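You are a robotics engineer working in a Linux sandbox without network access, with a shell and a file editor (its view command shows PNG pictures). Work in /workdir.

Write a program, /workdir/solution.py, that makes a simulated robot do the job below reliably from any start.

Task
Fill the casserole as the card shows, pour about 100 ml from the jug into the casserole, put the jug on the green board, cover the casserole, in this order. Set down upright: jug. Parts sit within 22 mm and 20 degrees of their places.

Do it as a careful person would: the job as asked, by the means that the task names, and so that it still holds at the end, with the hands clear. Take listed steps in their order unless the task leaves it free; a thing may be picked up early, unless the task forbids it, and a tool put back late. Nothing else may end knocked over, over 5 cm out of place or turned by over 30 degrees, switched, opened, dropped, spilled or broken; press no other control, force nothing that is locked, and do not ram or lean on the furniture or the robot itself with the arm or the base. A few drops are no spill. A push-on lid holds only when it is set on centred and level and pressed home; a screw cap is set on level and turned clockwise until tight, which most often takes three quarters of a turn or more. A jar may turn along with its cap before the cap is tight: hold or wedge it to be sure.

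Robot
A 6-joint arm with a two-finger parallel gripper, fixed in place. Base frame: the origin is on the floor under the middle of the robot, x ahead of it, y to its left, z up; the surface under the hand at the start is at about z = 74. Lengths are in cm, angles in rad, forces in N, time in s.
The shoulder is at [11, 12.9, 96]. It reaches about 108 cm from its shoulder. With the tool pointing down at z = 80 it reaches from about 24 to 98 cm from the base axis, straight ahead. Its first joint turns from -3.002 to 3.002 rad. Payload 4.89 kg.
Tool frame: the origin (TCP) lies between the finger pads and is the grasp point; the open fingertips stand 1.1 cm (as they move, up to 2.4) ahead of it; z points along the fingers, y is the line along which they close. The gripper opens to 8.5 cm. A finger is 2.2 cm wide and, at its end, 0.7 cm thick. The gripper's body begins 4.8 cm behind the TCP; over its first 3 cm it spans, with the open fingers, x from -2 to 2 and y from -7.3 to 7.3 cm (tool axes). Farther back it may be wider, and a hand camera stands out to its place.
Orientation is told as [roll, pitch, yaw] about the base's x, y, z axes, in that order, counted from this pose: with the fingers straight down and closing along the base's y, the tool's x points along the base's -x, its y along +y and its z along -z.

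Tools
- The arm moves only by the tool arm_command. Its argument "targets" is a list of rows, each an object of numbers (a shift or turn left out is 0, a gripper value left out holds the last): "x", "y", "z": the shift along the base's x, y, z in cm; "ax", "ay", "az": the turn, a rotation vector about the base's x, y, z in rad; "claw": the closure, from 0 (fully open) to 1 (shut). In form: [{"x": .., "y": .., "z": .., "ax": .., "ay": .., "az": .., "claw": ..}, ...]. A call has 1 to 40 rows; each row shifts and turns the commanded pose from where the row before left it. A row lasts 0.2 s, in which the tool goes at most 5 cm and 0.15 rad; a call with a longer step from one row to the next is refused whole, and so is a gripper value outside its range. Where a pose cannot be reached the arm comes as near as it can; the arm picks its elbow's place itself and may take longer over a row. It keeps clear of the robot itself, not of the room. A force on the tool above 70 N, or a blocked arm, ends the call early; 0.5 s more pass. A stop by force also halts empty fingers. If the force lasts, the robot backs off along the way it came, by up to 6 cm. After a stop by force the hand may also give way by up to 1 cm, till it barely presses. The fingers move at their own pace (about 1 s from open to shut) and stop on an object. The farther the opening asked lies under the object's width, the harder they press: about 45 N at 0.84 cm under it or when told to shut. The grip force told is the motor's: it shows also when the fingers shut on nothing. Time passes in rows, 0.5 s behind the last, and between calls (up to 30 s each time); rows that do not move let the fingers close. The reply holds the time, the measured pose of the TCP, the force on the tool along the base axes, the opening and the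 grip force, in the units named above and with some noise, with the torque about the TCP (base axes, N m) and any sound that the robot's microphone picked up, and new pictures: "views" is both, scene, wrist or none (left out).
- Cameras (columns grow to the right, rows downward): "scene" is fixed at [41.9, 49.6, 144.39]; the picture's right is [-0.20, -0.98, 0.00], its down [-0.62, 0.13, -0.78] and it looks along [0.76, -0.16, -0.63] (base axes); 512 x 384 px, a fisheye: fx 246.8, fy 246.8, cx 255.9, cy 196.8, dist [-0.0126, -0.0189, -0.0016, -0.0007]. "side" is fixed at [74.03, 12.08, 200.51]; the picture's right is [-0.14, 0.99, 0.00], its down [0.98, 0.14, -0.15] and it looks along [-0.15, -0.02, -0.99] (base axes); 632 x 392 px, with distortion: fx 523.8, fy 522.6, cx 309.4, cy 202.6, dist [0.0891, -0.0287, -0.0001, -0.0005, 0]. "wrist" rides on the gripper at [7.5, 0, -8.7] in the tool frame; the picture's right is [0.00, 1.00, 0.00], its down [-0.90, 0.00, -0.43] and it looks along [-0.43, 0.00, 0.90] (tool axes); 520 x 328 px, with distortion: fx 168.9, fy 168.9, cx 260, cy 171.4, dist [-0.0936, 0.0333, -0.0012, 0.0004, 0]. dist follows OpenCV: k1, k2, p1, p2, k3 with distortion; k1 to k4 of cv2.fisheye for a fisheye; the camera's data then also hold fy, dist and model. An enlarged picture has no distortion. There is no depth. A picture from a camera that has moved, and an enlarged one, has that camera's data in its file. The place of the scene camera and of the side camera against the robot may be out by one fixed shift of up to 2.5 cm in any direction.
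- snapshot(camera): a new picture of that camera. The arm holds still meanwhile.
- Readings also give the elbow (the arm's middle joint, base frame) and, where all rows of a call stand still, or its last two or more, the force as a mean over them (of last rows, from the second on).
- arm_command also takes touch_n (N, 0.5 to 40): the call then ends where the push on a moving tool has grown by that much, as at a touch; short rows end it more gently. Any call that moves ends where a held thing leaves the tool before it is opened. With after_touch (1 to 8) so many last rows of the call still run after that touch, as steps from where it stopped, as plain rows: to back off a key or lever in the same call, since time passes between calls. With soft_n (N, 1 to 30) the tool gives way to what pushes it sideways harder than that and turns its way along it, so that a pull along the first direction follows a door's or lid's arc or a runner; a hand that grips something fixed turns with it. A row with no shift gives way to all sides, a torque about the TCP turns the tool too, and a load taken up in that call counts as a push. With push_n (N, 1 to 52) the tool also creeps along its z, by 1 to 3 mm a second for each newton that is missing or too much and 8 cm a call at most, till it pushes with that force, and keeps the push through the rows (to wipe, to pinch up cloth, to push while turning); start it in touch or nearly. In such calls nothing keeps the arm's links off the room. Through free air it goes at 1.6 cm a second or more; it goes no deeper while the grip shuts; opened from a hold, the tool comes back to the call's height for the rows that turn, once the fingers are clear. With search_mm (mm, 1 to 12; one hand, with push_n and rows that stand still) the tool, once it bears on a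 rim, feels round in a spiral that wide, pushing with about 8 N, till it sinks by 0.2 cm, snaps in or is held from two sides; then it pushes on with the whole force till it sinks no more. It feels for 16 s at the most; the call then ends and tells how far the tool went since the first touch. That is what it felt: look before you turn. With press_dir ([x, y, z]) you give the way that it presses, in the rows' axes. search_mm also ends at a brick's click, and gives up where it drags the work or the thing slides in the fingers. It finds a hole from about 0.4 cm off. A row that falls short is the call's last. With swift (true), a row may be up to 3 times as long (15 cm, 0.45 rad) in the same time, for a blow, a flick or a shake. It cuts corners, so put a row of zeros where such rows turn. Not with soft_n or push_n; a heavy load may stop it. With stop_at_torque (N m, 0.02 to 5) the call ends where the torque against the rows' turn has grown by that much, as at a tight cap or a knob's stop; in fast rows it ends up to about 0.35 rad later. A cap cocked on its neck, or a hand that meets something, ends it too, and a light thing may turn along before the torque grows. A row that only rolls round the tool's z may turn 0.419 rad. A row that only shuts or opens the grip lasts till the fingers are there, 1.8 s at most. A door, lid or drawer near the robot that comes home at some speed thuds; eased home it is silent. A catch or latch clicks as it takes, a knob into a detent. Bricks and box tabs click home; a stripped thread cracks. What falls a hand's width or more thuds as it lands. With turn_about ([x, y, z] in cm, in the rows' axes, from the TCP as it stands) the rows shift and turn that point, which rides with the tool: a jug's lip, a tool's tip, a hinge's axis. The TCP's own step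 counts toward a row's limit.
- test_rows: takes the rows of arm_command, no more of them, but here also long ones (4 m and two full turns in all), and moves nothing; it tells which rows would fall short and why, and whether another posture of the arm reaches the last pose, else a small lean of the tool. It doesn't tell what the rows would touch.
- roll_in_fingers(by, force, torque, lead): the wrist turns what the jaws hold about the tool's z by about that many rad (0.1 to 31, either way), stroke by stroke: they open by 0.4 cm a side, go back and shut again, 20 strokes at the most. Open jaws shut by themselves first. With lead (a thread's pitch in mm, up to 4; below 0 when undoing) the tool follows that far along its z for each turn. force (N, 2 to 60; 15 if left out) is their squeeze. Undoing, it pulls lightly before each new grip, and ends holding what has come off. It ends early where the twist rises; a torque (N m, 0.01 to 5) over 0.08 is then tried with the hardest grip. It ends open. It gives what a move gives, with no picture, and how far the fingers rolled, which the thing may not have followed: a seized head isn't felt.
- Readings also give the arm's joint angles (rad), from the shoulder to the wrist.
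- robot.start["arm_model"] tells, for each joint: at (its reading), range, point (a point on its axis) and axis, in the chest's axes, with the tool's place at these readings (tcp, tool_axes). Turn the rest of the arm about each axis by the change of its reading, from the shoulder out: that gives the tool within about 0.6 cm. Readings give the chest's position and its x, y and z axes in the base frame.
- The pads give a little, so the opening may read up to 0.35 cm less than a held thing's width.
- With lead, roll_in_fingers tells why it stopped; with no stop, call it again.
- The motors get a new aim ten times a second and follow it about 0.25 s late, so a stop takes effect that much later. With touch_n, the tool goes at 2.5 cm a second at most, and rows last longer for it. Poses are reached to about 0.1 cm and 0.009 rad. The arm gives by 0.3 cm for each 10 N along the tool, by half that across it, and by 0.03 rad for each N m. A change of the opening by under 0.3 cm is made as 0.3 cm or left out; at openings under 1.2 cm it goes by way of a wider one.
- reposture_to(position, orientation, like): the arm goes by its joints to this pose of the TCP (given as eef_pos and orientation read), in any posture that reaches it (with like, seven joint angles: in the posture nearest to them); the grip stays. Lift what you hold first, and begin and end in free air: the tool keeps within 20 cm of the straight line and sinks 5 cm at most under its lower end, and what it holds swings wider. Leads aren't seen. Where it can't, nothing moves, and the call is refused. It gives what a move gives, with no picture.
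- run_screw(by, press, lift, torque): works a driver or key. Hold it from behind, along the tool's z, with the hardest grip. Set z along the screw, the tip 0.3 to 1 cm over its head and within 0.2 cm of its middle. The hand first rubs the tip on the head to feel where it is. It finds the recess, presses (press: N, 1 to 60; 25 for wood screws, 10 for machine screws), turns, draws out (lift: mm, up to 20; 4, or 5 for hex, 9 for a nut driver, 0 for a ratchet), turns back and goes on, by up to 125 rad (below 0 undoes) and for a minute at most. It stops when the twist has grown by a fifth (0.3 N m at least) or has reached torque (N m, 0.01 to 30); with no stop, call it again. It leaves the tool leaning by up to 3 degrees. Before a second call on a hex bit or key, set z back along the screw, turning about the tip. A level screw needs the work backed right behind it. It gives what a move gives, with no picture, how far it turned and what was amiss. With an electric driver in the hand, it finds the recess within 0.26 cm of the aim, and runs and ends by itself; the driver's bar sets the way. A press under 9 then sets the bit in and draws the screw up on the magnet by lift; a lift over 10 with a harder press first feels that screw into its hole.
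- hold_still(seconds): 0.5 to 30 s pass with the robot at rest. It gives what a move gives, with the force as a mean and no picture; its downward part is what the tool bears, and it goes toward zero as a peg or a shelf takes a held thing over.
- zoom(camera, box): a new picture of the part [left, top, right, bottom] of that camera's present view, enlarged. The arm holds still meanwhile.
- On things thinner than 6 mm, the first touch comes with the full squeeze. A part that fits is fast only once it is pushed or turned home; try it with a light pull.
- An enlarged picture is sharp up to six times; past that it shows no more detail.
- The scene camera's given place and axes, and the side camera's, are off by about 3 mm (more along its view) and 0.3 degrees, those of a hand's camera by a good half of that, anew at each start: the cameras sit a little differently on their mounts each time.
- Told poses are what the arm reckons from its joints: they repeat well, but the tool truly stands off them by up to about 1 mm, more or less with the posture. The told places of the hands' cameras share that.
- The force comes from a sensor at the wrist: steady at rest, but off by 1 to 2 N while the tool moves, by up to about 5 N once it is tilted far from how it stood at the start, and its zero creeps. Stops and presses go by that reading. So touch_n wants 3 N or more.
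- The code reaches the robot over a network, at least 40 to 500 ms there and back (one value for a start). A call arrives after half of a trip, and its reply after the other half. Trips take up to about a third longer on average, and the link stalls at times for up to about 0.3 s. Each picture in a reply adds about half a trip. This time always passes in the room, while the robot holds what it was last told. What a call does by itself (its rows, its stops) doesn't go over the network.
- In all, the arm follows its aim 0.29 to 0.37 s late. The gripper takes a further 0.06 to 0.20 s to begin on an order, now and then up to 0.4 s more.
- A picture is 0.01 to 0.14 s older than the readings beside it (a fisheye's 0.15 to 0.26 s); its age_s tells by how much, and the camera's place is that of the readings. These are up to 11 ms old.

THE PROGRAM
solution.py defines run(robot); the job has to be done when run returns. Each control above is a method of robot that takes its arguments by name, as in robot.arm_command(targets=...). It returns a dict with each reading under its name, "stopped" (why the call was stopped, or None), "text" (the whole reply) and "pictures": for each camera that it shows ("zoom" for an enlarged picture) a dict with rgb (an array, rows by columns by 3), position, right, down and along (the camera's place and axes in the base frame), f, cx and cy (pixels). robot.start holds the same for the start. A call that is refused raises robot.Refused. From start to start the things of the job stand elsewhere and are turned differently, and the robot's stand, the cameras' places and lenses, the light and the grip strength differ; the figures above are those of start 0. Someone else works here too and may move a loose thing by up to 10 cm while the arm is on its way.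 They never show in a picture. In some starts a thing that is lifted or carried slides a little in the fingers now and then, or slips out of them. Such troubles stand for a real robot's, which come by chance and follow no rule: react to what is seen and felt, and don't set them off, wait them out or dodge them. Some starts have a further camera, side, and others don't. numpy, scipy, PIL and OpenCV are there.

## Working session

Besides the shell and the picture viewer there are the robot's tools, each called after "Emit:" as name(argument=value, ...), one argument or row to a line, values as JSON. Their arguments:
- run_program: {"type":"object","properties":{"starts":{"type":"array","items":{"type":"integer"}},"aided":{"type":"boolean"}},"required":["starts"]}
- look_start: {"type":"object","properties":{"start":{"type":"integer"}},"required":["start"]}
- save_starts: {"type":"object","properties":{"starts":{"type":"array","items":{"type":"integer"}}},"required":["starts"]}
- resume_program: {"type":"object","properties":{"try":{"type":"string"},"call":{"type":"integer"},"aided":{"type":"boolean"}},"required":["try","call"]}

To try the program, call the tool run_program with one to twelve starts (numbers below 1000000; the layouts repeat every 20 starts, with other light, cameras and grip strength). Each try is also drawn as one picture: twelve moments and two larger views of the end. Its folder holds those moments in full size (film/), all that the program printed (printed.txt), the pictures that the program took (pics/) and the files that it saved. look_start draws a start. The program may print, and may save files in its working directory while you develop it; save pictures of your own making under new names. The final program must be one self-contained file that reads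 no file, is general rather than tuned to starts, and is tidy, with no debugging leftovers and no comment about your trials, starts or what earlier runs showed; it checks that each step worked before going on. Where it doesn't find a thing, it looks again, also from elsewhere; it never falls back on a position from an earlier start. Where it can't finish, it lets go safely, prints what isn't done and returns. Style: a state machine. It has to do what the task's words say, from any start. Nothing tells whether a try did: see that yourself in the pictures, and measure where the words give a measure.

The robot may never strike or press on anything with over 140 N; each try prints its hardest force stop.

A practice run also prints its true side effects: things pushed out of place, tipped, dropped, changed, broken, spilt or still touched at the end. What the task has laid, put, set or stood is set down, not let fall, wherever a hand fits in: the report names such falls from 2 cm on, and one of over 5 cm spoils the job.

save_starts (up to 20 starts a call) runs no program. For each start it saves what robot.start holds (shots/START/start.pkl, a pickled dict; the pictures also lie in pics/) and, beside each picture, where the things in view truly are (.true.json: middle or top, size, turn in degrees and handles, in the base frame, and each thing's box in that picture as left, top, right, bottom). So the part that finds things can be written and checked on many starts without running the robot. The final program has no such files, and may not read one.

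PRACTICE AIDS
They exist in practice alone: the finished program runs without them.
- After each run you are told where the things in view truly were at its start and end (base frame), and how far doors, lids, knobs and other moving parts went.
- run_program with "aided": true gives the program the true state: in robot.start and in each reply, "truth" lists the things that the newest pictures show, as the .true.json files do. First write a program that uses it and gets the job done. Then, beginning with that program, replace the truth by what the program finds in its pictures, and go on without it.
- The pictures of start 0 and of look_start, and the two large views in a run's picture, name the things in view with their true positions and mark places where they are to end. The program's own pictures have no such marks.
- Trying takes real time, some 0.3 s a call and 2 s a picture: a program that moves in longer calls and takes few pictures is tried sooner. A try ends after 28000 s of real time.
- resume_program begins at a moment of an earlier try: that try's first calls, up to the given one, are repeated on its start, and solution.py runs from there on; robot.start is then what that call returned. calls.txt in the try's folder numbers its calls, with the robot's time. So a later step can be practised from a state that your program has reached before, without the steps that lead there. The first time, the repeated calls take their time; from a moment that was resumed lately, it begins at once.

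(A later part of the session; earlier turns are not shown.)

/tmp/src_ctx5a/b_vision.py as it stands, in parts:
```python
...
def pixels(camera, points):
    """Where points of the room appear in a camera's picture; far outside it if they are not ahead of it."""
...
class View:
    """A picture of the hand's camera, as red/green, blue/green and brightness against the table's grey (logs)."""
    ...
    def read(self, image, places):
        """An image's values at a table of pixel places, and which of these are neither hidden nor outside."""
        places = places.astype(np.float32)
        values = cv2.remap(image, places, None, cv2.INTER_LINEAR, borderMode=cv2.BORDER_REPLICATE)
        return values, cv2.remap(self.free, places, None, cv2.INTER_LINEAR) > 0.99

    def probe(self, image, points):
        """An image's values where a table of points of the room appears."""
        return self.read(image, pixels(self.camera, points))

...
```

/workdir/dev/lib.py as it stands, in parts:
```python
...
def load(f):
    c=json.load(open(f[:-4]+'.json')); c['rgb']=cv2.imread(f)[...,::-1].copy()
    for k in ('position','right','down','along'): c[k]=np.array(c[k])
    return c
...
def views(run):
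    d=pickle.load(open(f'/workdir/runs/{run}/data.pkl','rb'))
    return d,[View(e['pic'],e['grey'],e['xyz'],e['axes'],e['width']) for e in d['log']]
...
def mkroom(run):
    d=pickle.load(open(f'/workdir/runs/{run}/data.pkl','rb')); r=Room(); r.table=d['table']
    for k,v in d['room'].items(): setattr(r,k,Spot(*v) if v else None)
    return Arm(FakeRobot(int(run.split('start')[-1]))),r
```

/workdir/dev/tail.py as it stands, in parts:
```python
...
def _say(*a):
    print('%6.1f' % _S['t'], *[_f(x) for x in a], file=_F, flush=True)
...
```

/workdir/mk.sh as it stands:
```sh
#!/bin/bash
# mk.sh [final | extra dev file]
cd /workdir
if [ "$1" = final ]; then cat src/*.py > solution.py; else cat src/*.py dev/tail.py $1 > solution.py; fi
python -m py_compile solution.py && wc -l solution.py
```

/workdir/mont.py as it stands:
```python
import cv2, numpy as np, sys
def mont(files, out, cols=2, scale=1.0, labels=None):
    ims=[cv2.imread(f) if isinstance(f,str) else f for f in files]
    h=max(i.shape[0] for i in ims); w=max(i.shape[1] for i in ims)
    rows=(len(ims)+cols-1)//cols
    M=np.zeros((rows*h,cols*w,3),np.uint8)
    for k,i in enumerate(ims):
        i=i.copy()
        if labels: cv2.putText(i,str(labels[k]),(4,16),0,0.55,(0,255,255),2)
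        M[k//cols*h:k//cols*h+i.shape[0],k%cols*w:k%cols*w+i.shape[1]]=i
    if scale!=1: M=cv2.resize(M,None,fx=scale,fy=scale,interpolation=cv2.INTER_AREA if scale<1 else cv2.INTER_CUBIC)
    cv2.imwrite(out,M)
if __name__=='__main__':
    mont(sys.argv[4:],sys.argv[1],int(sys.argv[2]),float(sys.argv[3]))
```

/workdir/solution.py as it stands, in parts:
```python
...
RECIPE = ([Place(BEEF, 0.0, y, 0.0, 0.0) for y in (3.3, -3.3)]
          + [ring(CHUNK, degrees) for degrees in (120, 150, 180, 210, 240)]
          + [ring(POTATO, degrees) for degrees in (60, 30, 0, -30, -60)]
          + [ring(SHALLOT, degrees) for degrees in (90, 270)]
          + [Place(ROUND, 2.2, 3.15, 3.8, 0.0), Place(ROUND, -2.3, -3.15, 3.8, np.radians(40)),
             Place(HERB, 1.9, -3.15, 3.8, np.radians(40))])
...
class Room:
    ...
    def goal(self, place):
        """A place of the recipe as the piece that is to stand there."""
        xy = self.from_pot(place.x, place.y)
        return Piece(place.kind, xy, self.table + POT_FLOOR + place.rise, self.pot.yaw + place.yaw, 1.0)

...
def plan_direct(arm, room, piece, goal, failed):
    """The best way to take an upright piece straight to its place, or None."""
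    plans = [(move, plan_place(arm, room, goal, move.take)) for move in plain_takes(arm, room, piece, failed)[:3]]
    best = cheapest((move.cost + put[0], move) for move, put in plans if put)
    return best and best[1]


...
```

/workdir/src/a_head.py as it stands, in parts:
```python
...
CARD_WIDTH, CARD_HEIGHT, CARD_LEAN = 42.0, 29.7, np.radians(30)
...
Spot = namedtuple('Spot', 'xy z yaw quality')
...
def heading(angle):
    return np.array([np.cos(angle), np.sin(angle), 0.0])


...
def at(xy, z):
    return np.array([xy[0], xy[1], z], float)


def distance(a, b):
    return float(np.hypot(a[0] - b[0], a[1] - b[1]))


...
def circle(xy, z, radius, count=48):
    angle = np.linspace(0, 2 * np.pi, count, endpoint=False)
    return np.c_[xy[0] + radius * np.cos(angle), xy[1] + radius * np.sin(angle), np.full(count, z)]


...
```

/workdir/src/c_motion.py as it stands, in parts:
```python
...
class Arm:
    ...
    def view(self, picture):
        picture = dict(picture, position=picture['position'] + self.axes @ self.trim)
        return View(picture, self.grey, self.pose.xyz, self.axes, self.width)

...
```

Emit:
run_program(
  starts=[110,111,112,113,114,115,116,117,118,119],
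)

```text
start 110: the program ran to its end; ended at 788 s after 383 calls; force stops 0; side effects: none; picture: runs/047_start110/film.png
truly, at the start (base frame, cm): casserole middle [64.4, 14.3, 78.3], turned -89.0 degrees; seared beef joint middle [56.6, -32.3, 76.7], turned 100.0 degrees; seared beef joint middle [55.2, -19.4, 76.7], turned 94.0 degrees; carrot chunk middle [83.5, -32.4, 76.2], turned 153.0 degrees; carrot chunk middle [82.8, -26.1, 76.2], turned 100.0 degrees; carrot chunk middle [82.1, -19.7, 76.2], turned -120.0 degrees; carrot chunk middle [81.3, -13.4, 76.2], turned 149.0 degrees; carrot chunk middle [77.2, -33.1, 76.2], turned 142.0 degrees; potato half middle [71.0, -33.8, 76.0], turned -172.0 degrees; potato half middle [70.3, -27.5, 76.0], turned -82.0 degrees; potato half middle [69.5, -21.1, 76.0], turned -148.0 degrees; potato half middle [68.8, -14.8, 76.0], turned 132.0 degrees; potato half middle [75.1, -14.1, 76.0], turned -157.0 degrees; peeled shallot middle [76.5, -26.8, 76.4], turned 103.0 degrees; peeled shallot middle [75.8, -20.4, 76.4], turned -176.0 degrees; carrot round middle [64.3, -34.6, 75.4], turned -150.0 degrees
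truly, at the end (base frame, cm): casserole middle [64.4, 14.3, 78.3], turned -89.0 degrees; seared beef joint middle [67.8, 14.7, 76.4], turned 90.0 degrees; seared beef joint middle [61.1, 14.3, 76.4], turned 91.0 degrees; carrot chunk middle [71.9, 18.9, 75.9], turned -158.0 degrees; carrot chunk middle [56.4, 18.9, 75.9], turned -53.0 degrees; carrot chunk middle [68.8, 22.1, 75.9], turned -45.0 degrees; carrot chunk middle [64.3, 23.1, 75.9], turned -140.0 degrees; carrot chunk middle [59.8, 22.1, 75.9], turned 132.0 degrees; potato half middle [69.0, 6.9, 75.8], turned 117.0 degrees; potato half middle [60.2, 6.5, 75.8], turned -116.0 degrees; potato half middle [64.6, 5.2, 75.8], turned -94.0 degrees; potato half middle [56.8, 9.8, 75.8], turned -155.0 degrees; potato half middle [72.2, 10.1, 75.8], turned 148.0 degrees; peeled shallot middle [73.2, 14.6, 76.2], turned 125.0 degrees; peeled shallot middle [55.4, 14.3, 76.2], turned -141.0 degrees; carrot round middle [67.5, 12.2, 78.9], turned -124.0 degrees
Trying again: the arm was stopped (stopped in row 6: the held thing left the tool; the commanded pose is now the measured one).
Trying again: the arm was stopped (stopped in row 6: the held thing left the tool; the commanded pose is now the measured one).
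Done: filled, 102 ml poured, the jug on the board, the lid on.

start 111: the program ran to its end; ended at 660 s after 322 calls; force stops 0; side effects: none; picture: runs/047_start111/film.png
truly, at the start (base frame, cm): casserole middle [64.0, 19.6, 78.3], turned -93.0 degrees; seared beef joint middle [35.6, -20.5, 76.7], turned 91.0 degrees; seared beef joint middle [36.1, -7.5, 76.7], turned 86.0 degrees; carrot chunk middle [62.2, -24.5, 76.2], turned 145.0 degrees; carrot chunk middle [62.4, -18.1, 76.2], turned 91.0 degrees; carrot chunk middle [62.7, -11.7, 76.2], turned -129.0 degrees; carrot chunk middle [62.9, -5.3, 76.2], turned 141.0 degrees; carrot chunk middle [55.9, -24.3, 76.2], turned 133.0 degrees; potato half middle [49.6, -24.1, 76.0], turned 179.0 degrees; potato half middle [49.9, -17.7, 76.0], turned -91.0 degrees; potato half middle [50.1, -11.3, 76.0], turned -156.0 degrees; potato half middle [50.3, -4.9, 76.0], turned 124.0 degrees; potato half middle [56.6, -5.1, 76.0], turned -165.0 degrees; peeled shallot middle [56.2, -17.9, 76.4], turned 94.0 degrees; peeled shallot middle [56.4, -11.5, 76.4], turned 175.0 degrees; carrot round middle [42.9, -23.8, 75.4], turned -159.0 degrees
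truly, at the end (base frame, cm): casserole middle [64.0, 19.6, 78.3], turned -93.0 degrees; seared beef joint middle [67.4, 19.4, 76.4], turned 87.0 degrees; seared beef joint middle [60.7, 19.7, 76.4], turned 88.0 degrees; carrot chunk middle [71.8, 23.6, 75.9], turned -165.0 degrees; carrot chunk middle [68.8, 26.9, 75.9], turned 166.0 degrees; carrot chunk middle [64.5, 28.4, 75.9], turned -31.0 degrees; carrot chunk middle [59.9, 27.6, 75.9], turned 83.0 degrees; carrot chunk middle [56.5, 24.5, 75.9], turned 127.0 degrees; potato half middle [55.9, 15.4, 75.8], turned -156.0 degrees; potato half middle [63.7, 10.7, 75.8], turned -89.0 degrees; potato half middle [68.2, 11.7, 75.8], turned 115.0 degrees; potato half middle [59.1, 11.9, 75.8], turned -125.0 degrees; potato half middle [71.4, 14.8, 75.8], turned 148.0 degrees; peeled shallot middle [72.8, 19.1, 76.2], turned 111.0 degrees; peeled shallot middle [55.1, 20.0, 76.2], turned -175.0 degrees; carrot round middle [67.0, 17.2, 78.9], turned -134.0 degrees
Trying again: the fingers closed on no potato half.
Done: filled, 101 ml poured, the jug on the board, the lid on.

start 112: the program ran to its end; ended at 737 s after 322 calls; force stops 0; side effects: none; picture: runs/047_start112/film.png
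truly, at the start (base frame, cm): casserole middle [70.5, -42.7, 78.3], turned -138.0 degrees; seared beef joint middle [47.8, -53.7, 76.7], turned -47.0 degrees; seared beef joint middle [56.2, -63.6, 76.7], turned -52.0 degrees; carrot chunk middle [25.5, -68.6, 76.2], turned 7.0 degrees; carrot chunk middle [29.6, -73.5, 76.2], turned -46.0 degrees; carrot chunk middle [33.7, -78.4, 76.2], turned 94.0 degrees; carrot chunk middle [37.9, -83.3, 76.2], turned 3.0 degrees; carrot chunk middle [30.3, -64.5, 76.2], turned -4.0 degrees; potato half middle [35.1, -60.5, 76.0], turned 42.0 degrees; potato half middle [39.2, -65.3, 76.0], turned 132.0 degrees; potato half middle [43.4, -70.2, 76.0], turned 66.0 degrees; potato half middle [47.5, -75.1, 76.0], turned -14.0 degrees; potato half middle [42.7, -79.2, 76.0], turned 57.0 degrees; peeled shallot middle [34.4, -69.4, 76.4], turned -43.0 degrees; peeled shallot middle [38.5, -74.3, 76.4], turned 38.0 degrees; carrot round middle [40.2, -56.1, 75.4], turned 64.0 degrees
truly, at the end (base frame, cm): casserole middle [70.5, -42.7, 78.3], turned -138.0 degrees; seared beef joint middle [68.2, -40.3, 76.4], turned 42.0 degrees; seared beef joint middle [72.6, -45.3, 76.4], turned 42.0 degrees; carrot chunk middle [73.2, -34.2, 75.9], turned -27.0 degrees; carrot chunk middle [77.0, -36.7, 75.9], turned -112.0 degrees; carrot chunk middle [78.9, -40.9, 75.9], turned 177.0 degrees; carrot chunk middle [79.0, -45.4, 75.9], turned 55.0 degrees; carrot chunk middle [68.5, -34.0, 75.9], turned -13.0 degrees; potato half middle [61.8, -40.1, 75.8], turned 163.0 degrees; potato half middle [61.5, -44.9, 75.8], turned -167.0 degrees; potato half middle [64.0, -48.9, 75.8], turned 41.0 degrees; potato half middle [67.9, -51.3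, 75.8], turned -105.0 degrees; potato half middle [72.4, -51.5, 75.8], turned 103.0 degrees; peeled shallot middle [64.4, -36.1, 76.2], turned -23.0 degrees; peeled shallot middle [76.4, -49.3, 76.2], turned 56.0 degrees; carrot round middle [70.0, -38.8, 78.9], turned 69.0 degrees
Trying again: the fingers closed on no carrot chunk.
Done: filled, 100 ml poured, the jug on the board, the lid on.

start 113: the program ran to its end; ended at 620 s after 304 calls; force stops 0; side effects: none; picture: runs/047_start113/film.png
truly, at the start (base frame, cm): casserole middle [69.2, 18.7, 78.3], turned -89.0 degrees; seared beef joint middle [65.3, -16.1, 76.7], turned -104.0 degrees; seared beef joint middle [61.5, -28.5, 76.7], turned -109.0 degrees; carrot chunk middle [40.7, -5.2, 76.2], turned -50.0 degrees; carrot chunk middle [38.9, -11.3, 76.2], turned -104.0 degrees; carrot chunk middle [37.0, -17.5, 76.2], turned 36.0 degrees; carrot chunk middle [35.1, -23.6, 76.2], turned -54.0 degrees; carrot chunk middle [46.8, -7.1, 76.2], turned -62.0 degrees; potato half middle [52.8, -8.9, 76.0], turned -16.0 degrees; potato half middle [50.9, -15.1, 76.0], turned 74.0 degrees; potato half middle [49.0, -21.2, 76.0], turned 9.0 degrees; potato half middle [47.1, -27.3, 76.0], turned -71.0 degrees; potato half middle [41.1, -25.4, 76.0], turned -1.0 degrees; peeled shallot middle [44.9, -13.2, 76.4], turned -101.0 degrees; peeled shallot middle [43.0, -19.3, 76.4], turned -20.0 degrees; carrot round middle [59.2, -10.9, 75.4], turned 6.0 degrees
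truly, at the end (base frame, cm): casserole middle [69.2, 18.7, 78.3], turned -89.0 degrees; seared beef joint middle [65.9, 18.4, 76.4], turned -91.0 degrees; seared beef joint middle [72.5, 18.8, 76.4], turned -89.0 degrees; carrot chunk middle [73.5, 26.4, 75.9], turned 19.0 degrees; carrot chunk middle [61.3, 23.0, 75.9], turned -114.0 degrees; carrot chunk middle [64.6, 26.4, 75.9], turned 6.0 degrees; carrot chunk middle [69.1, 27.6, 75.9], turned -104.0 degrees; carrot chunk middle [76.7, 23.2, 75.9], turned -21.0 degrees; potato half middle [69.5, 9.8, 75.8], turned -86.0 degrees; potato half middle [61.5, 14.1, 75.8], turned 31.0 degrees; potato half middle [73.9, 11.2, 75.8], turned -56.0 degrees; potato half middle [77.0, 14.3, 75.8], turned -27.0 degrees; potato half middle [64.9, 10.7, 75.8], turned 60.0 degrees; peeled shallot middle [60.2, 18.5, 76.2], turned -79.0 degrees; peeled shallot middle [77.9, 18.8, 76.2], turned 9.0 degrees; carrot round middle [65.8, 20.9, 78.9], turned 12.0 degrees
Done: filled, 100 ml poured, the jug on the board, the lid on.

start 114: the program ran to its end; ended at 357 s after 173 calls; force stops 0; side effects: none; picture: runs/047_start114/film.png
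truly, at the start (base frame, cm): casserole middle [68.7, 12.0, 78.3], turned -92.0 degrees; seared beef joint middle [73.1, -45.7, 76.7], turned 139.0 degrees; seared beef joint middle [63.7, -36.7, 76.7], turned 134.0 degrees; carrot chunk middle [93.8, -28.6, 76.2], turned -167.0 degrees; carrot chunk middle [89.2, -24.1, 76.2], turned 140.0 degrees; carrot chunk middle [84.5, -19.7, 76.2], turned -81.0 degrees; carrot chunk middle [79.9, -15.3, 76.2], turned -171.0 degrees; carrot chunk middle [89.4, -33.1, 76.2], turned -178.0 degrees; potato half middle [85.1, -37.7, 76.0], turned -133.0 degrees; potato half middle [80.4, -33.2, 76.0], turned -42.0 degrees; potato half middle [75.8, -28.8, 76.0], turned -108.0 degrees; potato half middle [71.2, -24.4, 76.0], turned 172.0 degrees; potato half middle [75.6, -19.8, 76.0], turned -117.0 degrees; peeled shallot middle [84.8, -28.7, 76.4], turned 143.0 degrees; peeled shallot middle [80.2, -24.3, 76.4], turned -137.0 degrees; carrot round middle [80.4, -42.5, 75.4], turned -110.0 degrees
truly, at the end (base frame, cm): casserole middle [68.7, 12.0, 78.3], turned -92.0 degrees; seared beef joint middle [72.2, 12.1, 76.4], turned 86.0 degrees; seared beef joint middle [65.4, 12.1, 76.4], turned 88.0 degrees; carrot chunk middle [93.8, -28.6, 76.2], turned -167.0 degrees; carrot chunk middle [69.1, 21.0, 75.9], turned 64.0 degrees; carrot chunk middle [73.4, 19.3, 75.9], turned -8.0 degrees; carrot chunk middle [64.5, 19.9, 75.9], turned 139.0 degrees; carrot chunk middle [76.5, 15.9, 75.9], turned -129.0 degrees; potato half middle [85.1, -37.7, 76.0], turned -133.0 degrees; potato half middle [80.4, -33.2, 76.0], turned -42.0 degrees; potato half middle [75.8, -28.8, 76.0], turned -108.0 degrees; potato half middle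 [71.2, -24.4, 76.0], turned 172.0 degrees; potato half middle [75.6, -19.8, 76.0], turned -117.0 degrees; peeled shallot middle [84.8, -28.7, 76.4], turned 143.0 degrees; peeled shallot middle [80.2, -24.3, 76.4], turned -137.0 degrees; carrot round middle [80.4, -42.5, 75.4], turned -110.0 degrees
Stopped: could not find the carrot chunk for place 7. Not done: filling the casserole, pouring the wine, putting the jug on the board, covering the casserole.

start 115: the program ran to its end; ended at 666 s after 303 calls; force stops 0; side effects: none; picture: runs/047_start115/film.png
truly, at the start (base frame, cm): casserole middle [66.0, -39.9, 78.3], turned -134.0 degrees; seared beef joint middle [19.1, -61.5, 76.7], turned 58.0 degrees; seared beef joint middle [26.6, -50.9, 76.7], turned 52.0 degrees; carrot chunk middle [39.0, -79.6, 76.2], turned 111.0 degrees; carrot chunk middle [42.7, -74.3, 76.2], turned 58.0 degrees; carrot chunk middle [46.4, -69.1, 76.2], turned -162.0 degrees; carrot chunk middle [50.2, -63.9, 76.2], turned 107.0 degrees; carrot chunk middle [33.9, -75.9, 76.2], turned 100.0 degrees; potato half middle [28.7, -72.2, 76.0], turned 146.0 degrees; potato half middle [32.5, -67.0, 76.0], turned -124.0 degrees; potato half middle [36.2, -61.8, 76.0], turned 170.0 degrees; potato half middle [39.9, -56.6, 76.0], turned 91.0 degrees; potato half middle [45.0, -60.3, 76.0], turned 161.0 degrees; peeled shallot middle [37.6, -70.7, 76.4], turned 61.0 degrees; peeled shallot middle [41.3, -65.5, 76.4], turned 142.0 degrees; carrot round middle [23.3, -68.3, 75.4], turned 168.0 degrees
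truly, at the end (base frame, cm): casserole middle [66.0, -39.9, 78.3], turned -134.0 degrees; seared beef joint middle [68.6, -42.0, 76.4], turned 45.0 degrees; seared beef joint middle [63.5, -37.6, 76.4], turned 47.0 degrees; carrot chunk middle [74.5, -41.9, 75.9], turned 165.0 degrees; carrot chunk middle [74.6, -37.4, 75.9], turned 138.0 degrees; carrot chunk middle [72.1, -33.5, 75.9], turned -56.0 degrees; carrot chunk middle [63.4, -31.3, 75.9], turned 89.0 degrees; carrot chunk middle [68.0, -31.1, 75.9], turned 66.0 degrees; potato half middle [68.5, -48.3, 75.8], turned 106.0 degrees; potato half middle [60.0, -46.5, 75.8], turned -129.0 degrees; potato half middle [57.4, -42.7, 75.8], turned -165.0 degrees; potato half middle [57.2, -37.8, 75.8], turned 164.0 degrees; potato half middle [64.0, -48.6, 75.8], turned 75.0 degrees; peeled shallot middle [72.3, -46.0, 76.2], turned 84.0 degrees; peeled shallot middle [59.4, -33.7, 76.2], turned 160.0 degrees; carrot round middle [66.6, -43.6, 78.9], turned -165.0 degrees
Done: filled, 100 ml poured, the jug on the board, the lid on.

start 116: the program ran to its end; ended at 860 s after 334 calls; force stops 0; side effects: none; picture: runs/047_start116/film.png
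truly, at the start (base frame, cm): casserole middle [69.3, 27.4, 78.3], turned -89.0 degrees; seared beef joint middle [55.7, -3.0, 76.7], turned -34.0 degrees; seared beef joint middle [66.0, -10.8, 76.7], turned -39.0 degrees; carrot chunk middle [37.1, -22.4, 76.2], turned 20.0 degrees; carrot chunk middle [42.2, -26.2, 76.2], turned -34.0 degrees; carrot chunk middle [47.3, -30.1, 76.2], turned 106.0 degrees; carrot chunk middle [52.4, -34.0, 76.2], turned 16.0 degrees; carrot chunk middle [40.9, -17.4, 76.2], turned 8.0 degrees; potato half middle [44.7, -12.3, 76.0], turned 54.0 degrees; potato half middle [49.8, -16.2, 76.0], turned 144.0 degrees; potato half middle [54.9, -20.0, 76.0], turned 79.0 degrees; potato half middle [60.0, -23.9, 76.0], turned -1.0 degrees; potato half middle [56.2, -28.9, 76.0], turned 70.0 degrees; peeled shallot middle [46.0, -21.2, 76.4], turned -31.0 degrees; peeled shallot middle [51.1, -25.1, 76.4], turned 50.0 degrees; carrot round middle [48.7, -7.0, 75.4], turned 76.0 degrees
truly, at the end (base frame, cm): casserole middle [69.3, 27.4, 78.3], turned -89.0 degrees; seared beef joint middle [66.2, 27.5, 76.4], turned -90.0 degrees; seared beef joint middle [72.8, 27.7, 76.4], turned -89.0 degrees; carrot chunk middle [64.9, 35.1, 75.9], turned -4.0 degrees; carrot chunk middle [69.4, 36.5, 75.9], turned -87.0 degrees; carrot chunk middle [73.9, 35.3, 75.9], turned -154.0 degrees; carrot chunk middle [77.0, 32.0, 75.9], turned 53.0 degrees; carrot chunk middle [61.7, 31.8, 75.9], turned 24.0 degrees; potato half middle [61.8, 22.9, 75.8], turned 34.0 degrees; potato half middle [65.1, 19.4, 75.8], turned -120.0 degrees; potato half middle [69.7, 18.6, 75.8], turned 89.0 degrees; potato half middle [77.2, 23.2, 75.8], turned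 -28.0 degrees; potato half middle [74.1, 19.9, 75.8], turned 120.0 degrees; peeled shallot middle [60.5, 27.3, 76.2], turned -7.0 degrees; peeled shallot middle [78.2, 27.6, 76.2], turned 79.0 degrees; carrot round middle [66.2, 29.8, 78.9], turned 80.0 degrees
Trying again: the arm was stopped (stopped in row 6: the held thing left the tool; the commanded pose is now the measured one).
Trying again: the lid is no longer where it was.
Done: filled, 99 ml poured, the jug on the board, the lid on.

start 117: the program ran to its end; ended at 643 s after 303 calls; force stops 0; side effects: none; picture: runs/047_start117/film.png
truly, at the start (base frame, cm): casserole middle [70.1, -42.1, 78.3], turned -138.0 degrees; seared beef joint middle [28.9, -50.5, 76.7], turned -12.0 degrees; seared beef joint middle [41.5, -53.8, 76.7], turned -17.0 degrees; carrot chunk middle [19.1, -75.5, 76.2], turned 42.0 degrees; carrot chunk middle [25.2, -77.1, 76.2], turned -11.0 degrees; carrot chunk middle [31.4, -78.8, 76.2], turned 128.0 degrees; carrot chunk middle [37.6, -80.4, 76.2], turned 38.0 degrees; carrot chunk middle [20.7, -69.4, 76.2], turned 31.0 degrees; potato half middle [22.3, -63.3, 76.0], turned 76.0 degrees; potato half middle [28.5, -65.0, 76.0], turned 167.0 degrees; potato half middle [34.7, -66.6, 76.0], turned 101.0 degrees; potato half middle [40.9, -68.3, 76.0], turned 21.0 degrees; potato half middle [39.2, -74.3, 76.0], turned 92.0 degrees; peeled shallot middle [26.9, -71.1, 76.4], turned -8.0 degrees; peeled shallot middle [33.0, -72.7, 76.4], turned 72.0 degrees; carrot round middle [24.0, -56.8, 75.4], turned 98.0 degrees
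truly, at the end (base frame, cm): casserole middle [70.1, -42.1, 78.3], turned -138.0 degrees; seared beef joint middle [67.9, -39.8, 76.4], turned 41.0 degrees; seared beef joint middle [72.2, -44.9, 76.4], turned 41.0 degrees; carrot chunk middle [73.1, -33.6, 75.9], turned 13.0 degrees; carrot chunk middle [76.9, -36.2, 75.9], turned -74.0 degrees; carrot chunk middle [78.7, -40.5, 75.9], turned -149.0 degrees; carrot chunk middle [78.5, -44.8, 75.9], turned 89.0 degrees; carrot chunk middle [68.4, -33.3, 75.9], turned 30.0 degrees; potato half middle [61.6, -39.4, 75.8], turned 161.0 degrees; potato half middle [61.3, -44.2, 75.8], turned -170.0 degrees; potato half middle [67.5, -50.6, 75.8], turned 69.0 degrees; potato half middle [63.5, -48.2, 75.8], turned 41.0 degrees; potato half middle [71.9, -50.8, 75.8], turned 106.0 degrees; peeled shallot middle [64.1, -35.4, 76.2], turned 18.0 degrees; peeled shallot middle [75.9, -48.6, 76.2], turned 93.0 degrees; carrot round middle [69.7, -38.2, 78.9], turned 116.0 degrees
Done: filled, 100 ml poured, the jug on the board, the lid on.

start 118: the program ran to its end; ended at 739 s after 323 calls; force stops 0; side effects: none; picture: runs/047_start118/film.png
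truly, at the start (base frame, cm): casserole middle [60.8, -44.2, 78.3], turned -133.0 degrees; seared beef joint middle [13.4, -68.8, 76.7], turned 72.0 degrees; seared beef joint middle [18.1, -56.7, 76.7], turned 67.0 degrees; carrot chunk middle [37.2, -81.4, 76.2], turned 126.0 degrees; carrot chunk middle [39.5, -75.4, 76.2], turned 72.0 degrees; carrot chunk middle [41.8, -69.4, 76.2], turned -148.0 degrees; carrot chunk middle [44.1, -63.5, 76.2], turned 122.0 degrees; carrot chunk middle [31.3, -79.1, 76.2], turned 114.0 degrees; potato half middle [25.4, -76.8, 76.0], turned 160.0 degrees; potato half middle [27.8, -70.8, 76.0], turned -110.0 degrees; potato half middle [30.1, -64.9, 76.0], turned -175.0 degrees; potato half middle [32.4, -58.9, 76.0], turned 105.0 degrees; potato half middle [38.3, -61.2, 76.0], turned 175.0 degrees; peeled shallot middle [33.6, -73.1, 76.4], turned 75.0 degrees; peeled shallot middle [35.9, -67.1, 76.4], turned 156.0 degrees; carrot round middle [19.2, -74.4, 75.4], turned -178.0 degrees
truly, at the end (base frame, cm): casserole middle [60.8, -44.2, 78.3], turned -133.0 degrees; seared beef joint middle [63.3, -46.4, 76.4], turned 47.0 degrees; seared beef joint middle [58.4, -42.0, 76.4], turned 48.0 degrees; carrot chunk middle [69.3, -46.2, 75.9], turned 178.0 degrees; carrot chunk middle [67.0, -37.6, 75.9], turned 6.0 degrees; carrot chunk middle [62.9, -35.4, 75.9], turned 171.0 degrees; carrot chunk middle [58.2, -35.5, 75.9], turned 113.0 degrees; carrot chunk middle [69.1, -41.7, 75.9], turned -156.0 degrees; potato half middle [63.4, -52.8, 75.8], turned 106.0 degrees; potato half middle [58.9, -52.8, 75.8], turned -101.0 degrees; potato half middle [52.1, -47.0, 75.8], turned -168.0 degrees; potato half middle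 [52.0, -42.2, 75.8], turned 165.0 degrees; potato half middle [54.7, -51.0, 75.8], turned -135.0 degrees; peeled shallot middle [67.2, -50.2, 76.2], turned 101.0 degrees; peeled shallot middle [54.2, -38.1, 76.2], turned 180.0 degrees; carrot round middle [61.5, -47.8, 78.9], turned -176.0 degrees
Trying again: the arm was stopped (stopped in row 12: the held thing left the tool; the commanded pose is now the measured one).
Done: filled, 102 ml poured, the jug on the board, the lid on.

start 119: the program ran to its end; ended at 710 s after 335 calls; force stops 0; side effects: none; picture: runs/047_start119/film.png
truly, at the start (base frame, cm): casserole middle [67.8, 13.3, 78.3], turned -90.0 degrees; seared beef joint middle [47.5, -29.1, 76.7], turned 59.0 degrees; seared beef joint middle [54.9, -18.3, 76.7], turned 53.0 degrees; carrot chunk middle [67.8, -46.7, 76.2], turned 113.0 degrees; carrot chunk middle [71.4, -41.5, 76.2], turned 59.0 degrees; carrot chunk middle [75.1, -36.2, 76.2], turned -161.0 degrees; carrot chunk middle [78.7, -30.9, 76.2], turned 108.0 degrees; carrot chunk middle [62.6, -43.2, 76.2], turned 101.0 degrees; potato half middle [57.4, -39.6, 76.0], turned 147.0 degrees; potato half middle [61.0, -34.3, 76.0], turned -123.0 degrees; potato half middle [64.7, -29.0, 76.0], turned 171.0 degrees; potato half middle [68.3, -23.8, 76.0], turned 92.0 degrees; potato half middle [73.5, -27.3, 76.0], turned 162.0 degrees; peeled shallot middle [66.2, -37.9, 76.4], turned 62.0 degrees; peeled shallot middle [69.9, -32.6, 76.4], turned 143.0 degrees; carrot round middle [51.9, -35.8, 75.4], turned 169.0 degrees
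truly, at the end (base frame, cm): casserole middle [67.8, 13.4, 78.3], turned -90.0 degrees; seared beef joint middle [64.5, 13.7, 76.4], turned 88.0 degrees; seared beef joint middle [71.2, 13.3, 76.4], turned 90.0 degrees; carrot chunk middle [67.8, 22.4, 75.9], turned 60.0 degrees; carrot chunk middle [63.3, 21.2, 75.9], turned 32.0 degrees; carrot chunk middle [75.4, 17.8, 75.9], turned -103.0 degrees; carrot chunk middle [72.2, 21.0, 75.9], turned -169.0 degrees; carrot chunk middle [60.1, 18.0, 75.9], turned 116.0 degrees; potato half middle [63.4, 5.5, 75.8], turned -111.0 degrees; potato half middle [60.1, 8.9, 75.8], turned -148.0 degrees; potato half middle [72.4, 5.8, 75.8], turned 119.0 degrees; potato half middle [68.1, 4.5, 75.8], turned 92.0 degrees; potato half middle [75.5, 8.9, 75.8], turned 142.0 degrees; peeled shallot middle [58.9, 13.4, 76.2], turned 95.0 degrees; peeled shallot middle [76.6, 13.4, 76.2], turned 170.0 degrees; carrot round middle [64.6, 15.7, 78.9], turned 174.0 degrees
Trying again: the fingers closed on no potato half.
Trying again: the arm was stopped (stopped in row 8: the held thing left the tool; the commanded pose is now the measured one).
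Done: filled, 100 ml poured, the jug on the board, the lid on.
```

```bash
cd /workdir && cp solution.py /tmp/final_047.py && cat > dev/x_plan.py <<'EOF'
def DEV(job):
    arm, room = job.arm, job.room
    def choose_piece():
        for p in room.loose:
            place = next(pl for pl in RECIPE if pl.kind is p.kind)
            m = plan_direct(arm, room, p, room.goal(place), [])
            _say('PLAN', p, m and [m.cost, m.take])
    job.choose_piece = choose_piece
EOF
./mk.sh dev/x_plan.py; ls runs/047_start114/pics | wc -l;  ls runs/047_start114/pics | tail -5
```

```text
2016 solution.py
136
202_wrist.png
204_wrist.json
204_wrist.png
206_wrist.json
206_wrist.png
```

Emit:
run_program(
  starts=[114],
  aided=true,
)

```text
start 114: the program ran to its end; ended at 34 s after 19 calls; force stops 0; side effects: none; picture: runs/048_start114/film.png
truly, at the start (base frame, cm): casserole middle [68.7, 12.0, 78.3], turned -92.0 degrees; seared beef joint middle [73.1, -45.7, 76.7], turned 139.0 degrees; seared beef joint middle [63.7, -36.7, 76.7], turned 134.0 degrees; carrot chunk middle [93.8, -28.6, 76.2], turned -167.0 degrees; carrot chunk middle [89.2, -24.1, 76.2], turned 140.0 degrees; carrot chunk middle [84.5, -19.7, 76.2], turned -81.0 degrees; carrot chunk middle [79.9, -15.3, 76.2], turned -171.0 degrees; carrot chunk middle [89.4, -33.1, 76.2], turned -178.0 degrees; potato half middle [85.1, -37.7, 76.0], turned -133.0 degrees; potato half middle [80.4, -33.2, 76.0], turned -42.0 degrees; potato half middle [75.8, -28.8, 76.0], turned -108.0 degrees; potato half middle [71.2, -24.4, 76.0], turned 172.0 degrees; potato half middle [75.6, -19.8, 76.0], turned -117.0 degrees; peeled shallot middle [84.8, -28.7, 76.4], turned 143.0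 degrees; peeled shallot middle [80.2, -24.3, 76.4], turned -137.0 degrees; carrot round middle [80.4, -42.5, 75.4], turned -110.0 degrees
truly, at the end (base frame, cm): casserole middle [68.7, 12.0, 78.3], turned -92.0 degrees; seared beef joint middle [73.1, -45.7, 76.7], turned 139.0 degrees; seared beef joint middle [63.7, -36.7, 76.7], turned 134.0 degrees; carrot chunk middle [93.8, -28.6, 76.2], turned -167.0 degrees; carrot chunk middle [89.2, -24.1, 76.2], turned 140.0 degrees; carrot chunk middle [84.5, -19.7, 76.2], turned -81.0 degrees; carrot chunk middle [79.9, -15.3, 76.2], turned -171.0 degrees; carrot chunk middle [89.4, -33.1, 76.2], turned -178.0 degrees; potato half middle [85.1, -37.7, 76.0], turned -133.0 degrees; potato half middle [80.4, -33.2, 76.0], turned -42.0 degrees; potato half middle [75.8, -28.8, 76.0], turned -108.0 degrees; potato half middle [71.2, -24.4, 76.0], turned 172.0 degrees; potato half middle [75.6, -19.8, 76.0], turned -117.0 degrees; peeled shallot middle [84.8, -28.7, 76.4], turned 143.0 degrees; peeled shallot middle [80.2, -24.3, 76.4], turned -137.0 degrees; carrot round middle [80.4, -42.5, 75.4], turned -110.0 degrees
```

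```bash
cd /workdir && grep "PLAN\|card\|_board\|fit_pot" runs/048_start114/log.txt | cut -c1-150; for r in runs/*start{14,34,54,74}; do echo $r; grep -h "find_card ->" $r/log.txt 2>/dev/null| head -1; done
```

```text
   1.2      fit_pot -> [68.81 11.88] z74.12 y88 q0.99
   4.4      fit_pot -> [68.72 11.88] z74.08 y88 q0.99
   4.4 STATE find_card
   6.8    pic 3 find_card
   6.8      find_card -> [84.46 22.55] z74.08 y-5 q1.00
  19.0      fit_pot -> [68.84 11.88] z74.22 y88 q1.00
  25.3      fit_pot -> [68.76 11.79] z74.13 y88 q1.00
  29.4      find_board -> [ 77.58 -31.27] z74.82 y46 q0.95
  33.2    pic 8 survey_board
  33.2      find_board -> [ 77.75 -31.43] z74.82 y46 q0.95
  33.2 PLAN carrot round[ 66.6  -29.32] z74.82 y0 q0.99 [0.06, [ 66.6  -29.32  77.32] y-26 p0 r0]
  33.2 PLAN potato half[ 71.23 -24.46] z74.82 y-4 q0.98 [0.04, [ 71.23 -24.46  77.37] y-4 p0 r-0]
  33.2 PLAN potato half[ 75.6  -19.88] z74.82 y64 q0.97 [0.21, [ 75.6  -19.88  77.37] y64 p0 r-0]
  33.2 PLAN potato half[ 75.87 -28.89] z74.82 y74 q0.97 [0.22, [ 75.87 -28.89  77.37] y-106 p0 r0]
  33.2 PLAN carrot chunk[ 79.95 -15.43] z74.82 y0 q0.95 [0.00, [ 79.95 -15.43  77.64] y-12 p0 r0]
  33.2 PLAN potato half[ 80.43 -33.35] z74.82 y130 q0.95 [0.10, [ 80.43 -33.35  77.37] y-50 p0 r0]
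  33.2 PLAN carrot round[ 80.35 -42.63] z74.82 y0 q0.94 [0.08, [ 80.35 -42.63  77.32] y0 p0 r-0]
  33.2 PLAN potato half[ 85.1  -37.78] z74.82 y51 q0.92 [0.27, [ 85.1  -37.78  77.37] y51 p0 r-0]
  33.2 PLAN carrot chunk[ 84.63 -19.79] z74.82 y0 q0.92 [0.00, [ 84.63 -19.79  77.64] y-14 p0 r0]
  33.2 PLAN shallot[ 80.2  -24.33] z74.82 y0 q0.92 [0.00, [ 80.2  -24.33  77.63] y-18 p0 r0]
  33.2 PLAN shallot[ 84.85 -28.78] z74.82 y0 q0.90 [0.00, [ 84.85 -28.78  77.63] y-20 p0 r0]
  33.2 PLAN carrot chunk[ 89.55 -33.23] z74.82 y0 q0.89 [0.16, [ 89.44 -33.18  77.72] y-22 p5 r0]
  33.2 PLAN carrot chunk[ 89.15 -24.23] z74.82 y0 q0.87 [0.08, [ 89.15 -24.23  77.64] y-16 p0 r0]
  33.2 PLAN beef joint[ 63.63 -36.88] z74.82 y134 q0.83 [0.03, [ 63.63 -36.88  78.08] y-46 p0 r0]
  33.2 PLAN herb bundle[ 73.5  -35.93] z74.82 y45 q0.80 [0.19, [ 73.5  -35.93  77.46] y45 p0 r-0]
  33.2 PLAN beef joint[ 73.18 -46.03] z74.82 y141 q0.78 [0.01, [ 73.18 -46.03  78.08] y-39 p0 r0]
  33.2 PLAN carrot chunk[ 93.9  -28.68] z74.82 y0 q0.77 None
runs/016_start14
   5.7      find_card -> [83.99 22.81] z74.58 y-4 q1.00
runs/*start34
runs/*start54
runs/032_start74
   6.4      find_card -> [84.56 22.52] z74.08 y-5 q1.00
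runs/033_start74
   6.5      find_card -> [84.56 22.61] z74.08 y-5 q1.00
runs/034_start74
   6.5      find_card -> [84.56 22.52] z74.08 y-5 q1.00
runs/035_start74
   6.5      find_card -> [84.88 22.11] z74.08 y-3 q1.00
```

```bash
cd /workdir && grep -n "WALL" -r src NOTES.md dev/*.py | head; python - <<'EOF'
exec(open('/workdir/dev/lib.py').read())
d,V=views('048_start114'); arm,room=mkroom('048_start114')
ims=[]
for i in (3,7,8):
    v=V[i]; im=v.camera['rgb'][...,::-1].copy(); im=cv2.resize(im,None,fx=1.5,fy=1.5)
    c=room.card
    for back,col in ((15.5,(0,0,255)),(25,(255,0,0))):
        pts=np.array([at(c.xy,74.05)+back*heading(c.yaw)+s*heading(c.yaw+np.pi/2) for s in np.arange(-90,50,3)])
        for p in pixels(v.camera,pts): cv2.circle(im,tuple(np.round(p*1.5).astype(int)),2,col,-1)
    ims.append(im)
p=load('shots/14/pics/000_scene.png') if 0 else None
print(glob.glob('shots/14/pics/*'))
mont(ims,'v/a.png',2,1)
EOF
```

```text
src/a_head.py:23:WALL_BEHIND_CARD, WORKSPACE, CLUTTER_HEIGHT = 15.5, 72.0, 12.0
src/c_motion.py:252:                     WALL_BEHIND_CARD - ahead]
['shots/14/pics/000_wrist.true.json', 'shots/14/pics/000_scene.png', 'shots/14/pics/000_side.true.json', 'shots/14/pics/000_wrist.json', 'shots/14/pics/000_scene.json', 'shots/14/pics/000_scene.true.json', 'shots/14/pics/000_wrist.png', 'shots/14/pics/000_side.json', 'shots/14/pics/000_side.png']
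```

View /workdir/v/a.png

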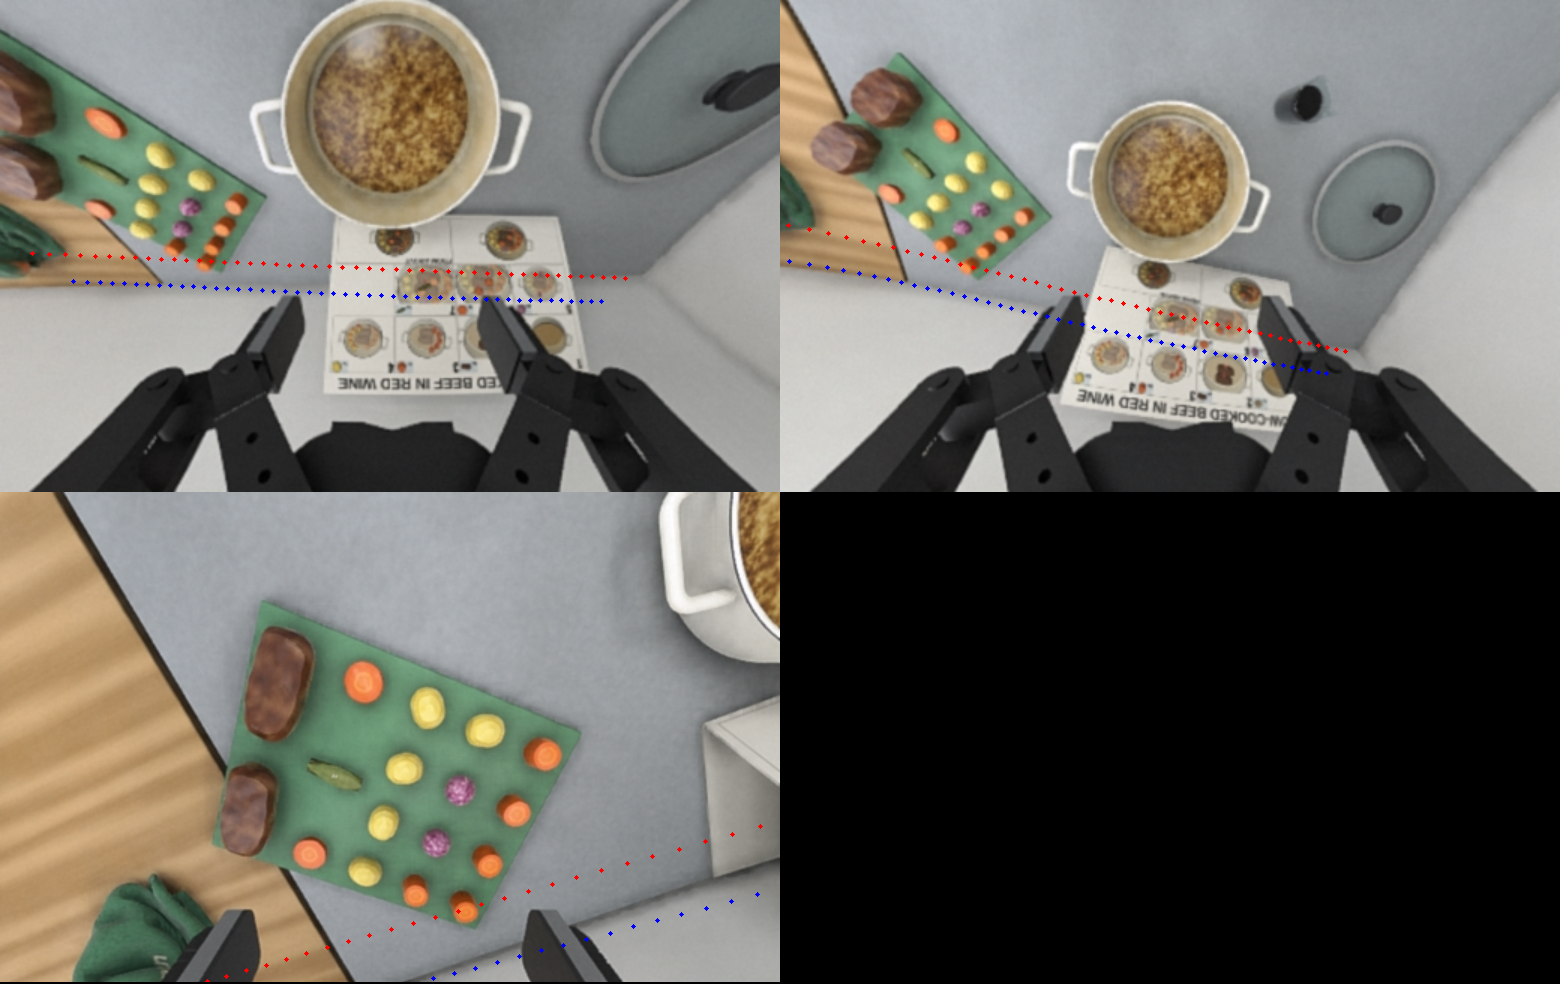

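```bash
cd /workdir && cat > dev/wall.py <<'EOF'
exec(open('/workdir/dev/lib.py').read())
def find_wall(view, card):
    gaps = np.arange(CARD_HEIGHT * np.sin(CARD_LEAN), 45, 0.25)
    span = np.r_[-70:-CARD_WIDTH / 2 - 6, CARD_WIDTH / 2 + 6:70]
    yaws, scores = card.yaw + np.radians(np.arange(-15, 15.1, 0.5)), []
    for yaw in yaws:
        foot = at(card.xy, card.z) + gaps[:, None, None] * heading(yaw) + span[None, :, None] * heading(yaw + np.pi / 2)
        (table, seen), (wall, seen_too) = (view.probe(view.colour, foot + side * heading(yaw)) for side in (-1.2, 1.2))
        seen &= seen_too
        scores.append((np.clip(np.linalg.norm(wall - table, axis=2), 0, 0.25) * seen).sum(1) / np.maximum(seen.sum(1), 30))
    best = np.unravel_index(np.argmax(scores), np.shape(scores))
    return Spot(card.xy + gaps[best[1]] * heading(yaws[best[0]])[:2], card.z, yaws[best[0]], np.max(scores) / 0.25)
import os
ims={}
for p in sorted(glob.glob('runs/0[2-4]*/data.pkl'),key=lambda p:(int(p.split('start')[1].split('/')[0])%20,p)):
    run=p.split('/')[1]; n=int(run.split('start')[1])
    if n in ims: continue
    d=pickle.load(open(p,'rb'))
    e=[e for e in d['log'] if e['by']=='find_card']
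    if not e or not d['room']['card']: continue
    e=e[-1]; v=View(e['pic'],e['grey'],e['xyz'],e['axes'],e['width']); c=Spot(*d['room']['card'])
    w=find_wall(v,c)
    print(n%20,n,'gap %.1f rel %.1f yaw %.1f dist %.1f q %.2f'%(distance(w.xy,c.xy),np.degrees(w.yaw-c.yaw),np.degrees(w.yaw),w.xy@heading(w.yaw)[:2],w.quality))
    im=v.camera['rgb'][...,::-1].copy()
    pts=np.array([at(w.xy,w.z)+s*heading(w.yaw+np.pi/2) for s in np.arange(-90,70,4)])
    for q in pixels(v.camera,pts): cv2.circle(im,tuple(np.round(q).astype(int)),1,(0,0,255),-1)
    ims[n]=im[110:270]
pickle.dump(ims,open('/tmp/wall_ims.pkl','wb'))
EOF
python dev/wall.py | column -c 200
```

```text
bash: column: command not found
Exception ignored on flushing sys.stdout:
BrokenPipeError: [Errno 32] Broken pipe
```

```bash
cd /workdir && python dev/wall.py | paste - -
```

```text
0 20 gap 19.6 rel -0.5 yaw -1.5 dist 104.9 q 0.51	0 40 gap 17.8 rel 1.0 yaw -0.0 dist 103.3 q 0.55
0 60 gap 18.1 rel 1.0 yaw 0.5 dist 104.0 q 0.69	0 80 gap 19.6 rel -0.5 yaw -1.5 dist 105.1 q 0.51
1 21 gap 24.8 rel -6.0 yaw -6.5 dist 102.4 q 0.65	1 41 gap 24.6 rel -6.0 yaw -6.5 dist 102.2 q 0.71
1 61 gap 18.1 rel 0.5 yaw -0.0 dist 98.4 q 0.73	1 81 gap 24.8 rel -6.0 yaw -6.5 dist 102.5 q 0.64
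2 42 gap 19.1 rel -1.5 yaw -45.0 dist 114.0 q 0.53	2 62 gap 30.6 rel -13.0 yaw -56.5 dist 121.4 q 0.50
2 82 gap 30.8 rel -13.0 yaw -56.0 dist 121.1 q 0.52	3 23 gap 19.3 rel 0.5 yaw -0.5 dist 103.9 q 0.55
3 63 gap 19.6 rel 0.5 yaw 0.0 dist 104.1 q 0.48	3 83 gap 19.3 rel 0.0 yaw -0.5 dist 103.2 q 0.59
4 64 gap 19.8 rel 0.5 yaw -45.0 dist 118.6 q 0.64	4 84 gap 19.9 rel -0.5 yaw -45.0 dist 118.3 q 0.64
5 25 gap 14.8 rel -4.5 yaw -8.5 dist 96.3 q 0.57	5 65 gap 14.8 rel -5.5 yaw -8.0 dist 96.7 q 0.57
5 85 gap 34.3 rel -10.0 yaw -13.5 dist 113.2 q 0.57	6 26 gap 31.1 rel -11.5 yaw -11.5 dist 111.7 q 0.50
6 46 gap 18.3 rel 0.5 yaw 0.5 dist 104.4 q 0.61	6 66 gap 18.6 rel 0.0 yaw 0.0 dist 103.8 q 0.56
6 86 gap 17.3 rel -2.0 yaw -2.0 dist 102.4 q 0.58	7 47 gap 29.9 rel -10.5 yaw -11.0 dist 111.3 q 0.58
7 67 gap 18.1 rel 0.5 yaw -0.0 dist 103.2 q 0.67	7 87 gap 18.1 rel 0.5 yaw 0.0 dist 103.7 q 0.70
8 48 gap 18.3 rel 0.0 yaw -45.0 dist 113.9 q 0.62	8 68 gap 18.3 rel -0.5 yaw -45.5 dist 114.0 q 0.64
8 88 gap 34.1 rel -14.0 yaw -59.0 dist 123.4 q 0.49	9 29 gap 18.1 rel -0.5 yaw -45.0 dist 108.4 q 0.72
9 69 gap 33.6 rel -14.0 yaw -58.5 dist 118.4 q 0.48	9 89 gap 33.6 rel -14.5 yaw -59.0 dist 117.6 q 0.50
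10 30 gap 18.3 rel 0.0 yaw -0.0 dist 98.4 q 0.53	10 50 gap 17.8 rel 0.0 yaw 0.0 dist 98.4 q 0.60
10 70 gap 30.1 rel -12.0 yaw -11.5 dist 106.5 q 0.49	11 31 gap 34.6 rel -15.0 yaw -15.0 dist 105.7 q 0.54
11 71 gap 17.8 rel -0.5 yaw -0.5 dist 98.3 q 0.65	12 32 gap 19.6 rel 5.5 yaw -44.5 dist 113.6 q 0.75
12 52 gap 19.6 rel 5.5 yaw -45.0 dist 114.0 q 0.59	12 72 gap 36.3 rel -9.5 yaw -60.0 dist 120.5 q 0.48
13 33 gap 19.3 rel 0.0 yaw -0.0 dist 103.4 q 0.59	13 73 gap 19.8 rel 0.0 yaw 0.0 dist 103.6 q 0.47
14 74 gap 24.6 rel -15.0 yaw -20.0 dist 96.4 q 0.53	14 114 gap 24.6 rel -15.0 yaw -20.0 dist 96.2 q 0.55
15 55 gap 17.8 rel -1.0 yaw -45.5 dist 107.9 q 0.47	16 76 gap 18.3 rel 2.0 yaw 0.0 dist 103.6 q 0.54
17 37 gap 19.6 rel -1.5 yaw -46.0 dist 114.5 q 0.50	17 57 gap 19.1 rel -1.0 yaw -46.5 dist 113.9 q 0.58
17 77 gap 19.8 rel -1.5 yaw -46.0 dist 115.0 q 0.47	18 78 gap 18.3 rel 0.0 yaw -45.0 dist 108.6 q 0.46
19 79 gap 19.8 rel 1.0 yaw 0.0 dist 103.0 q 0.54	
```

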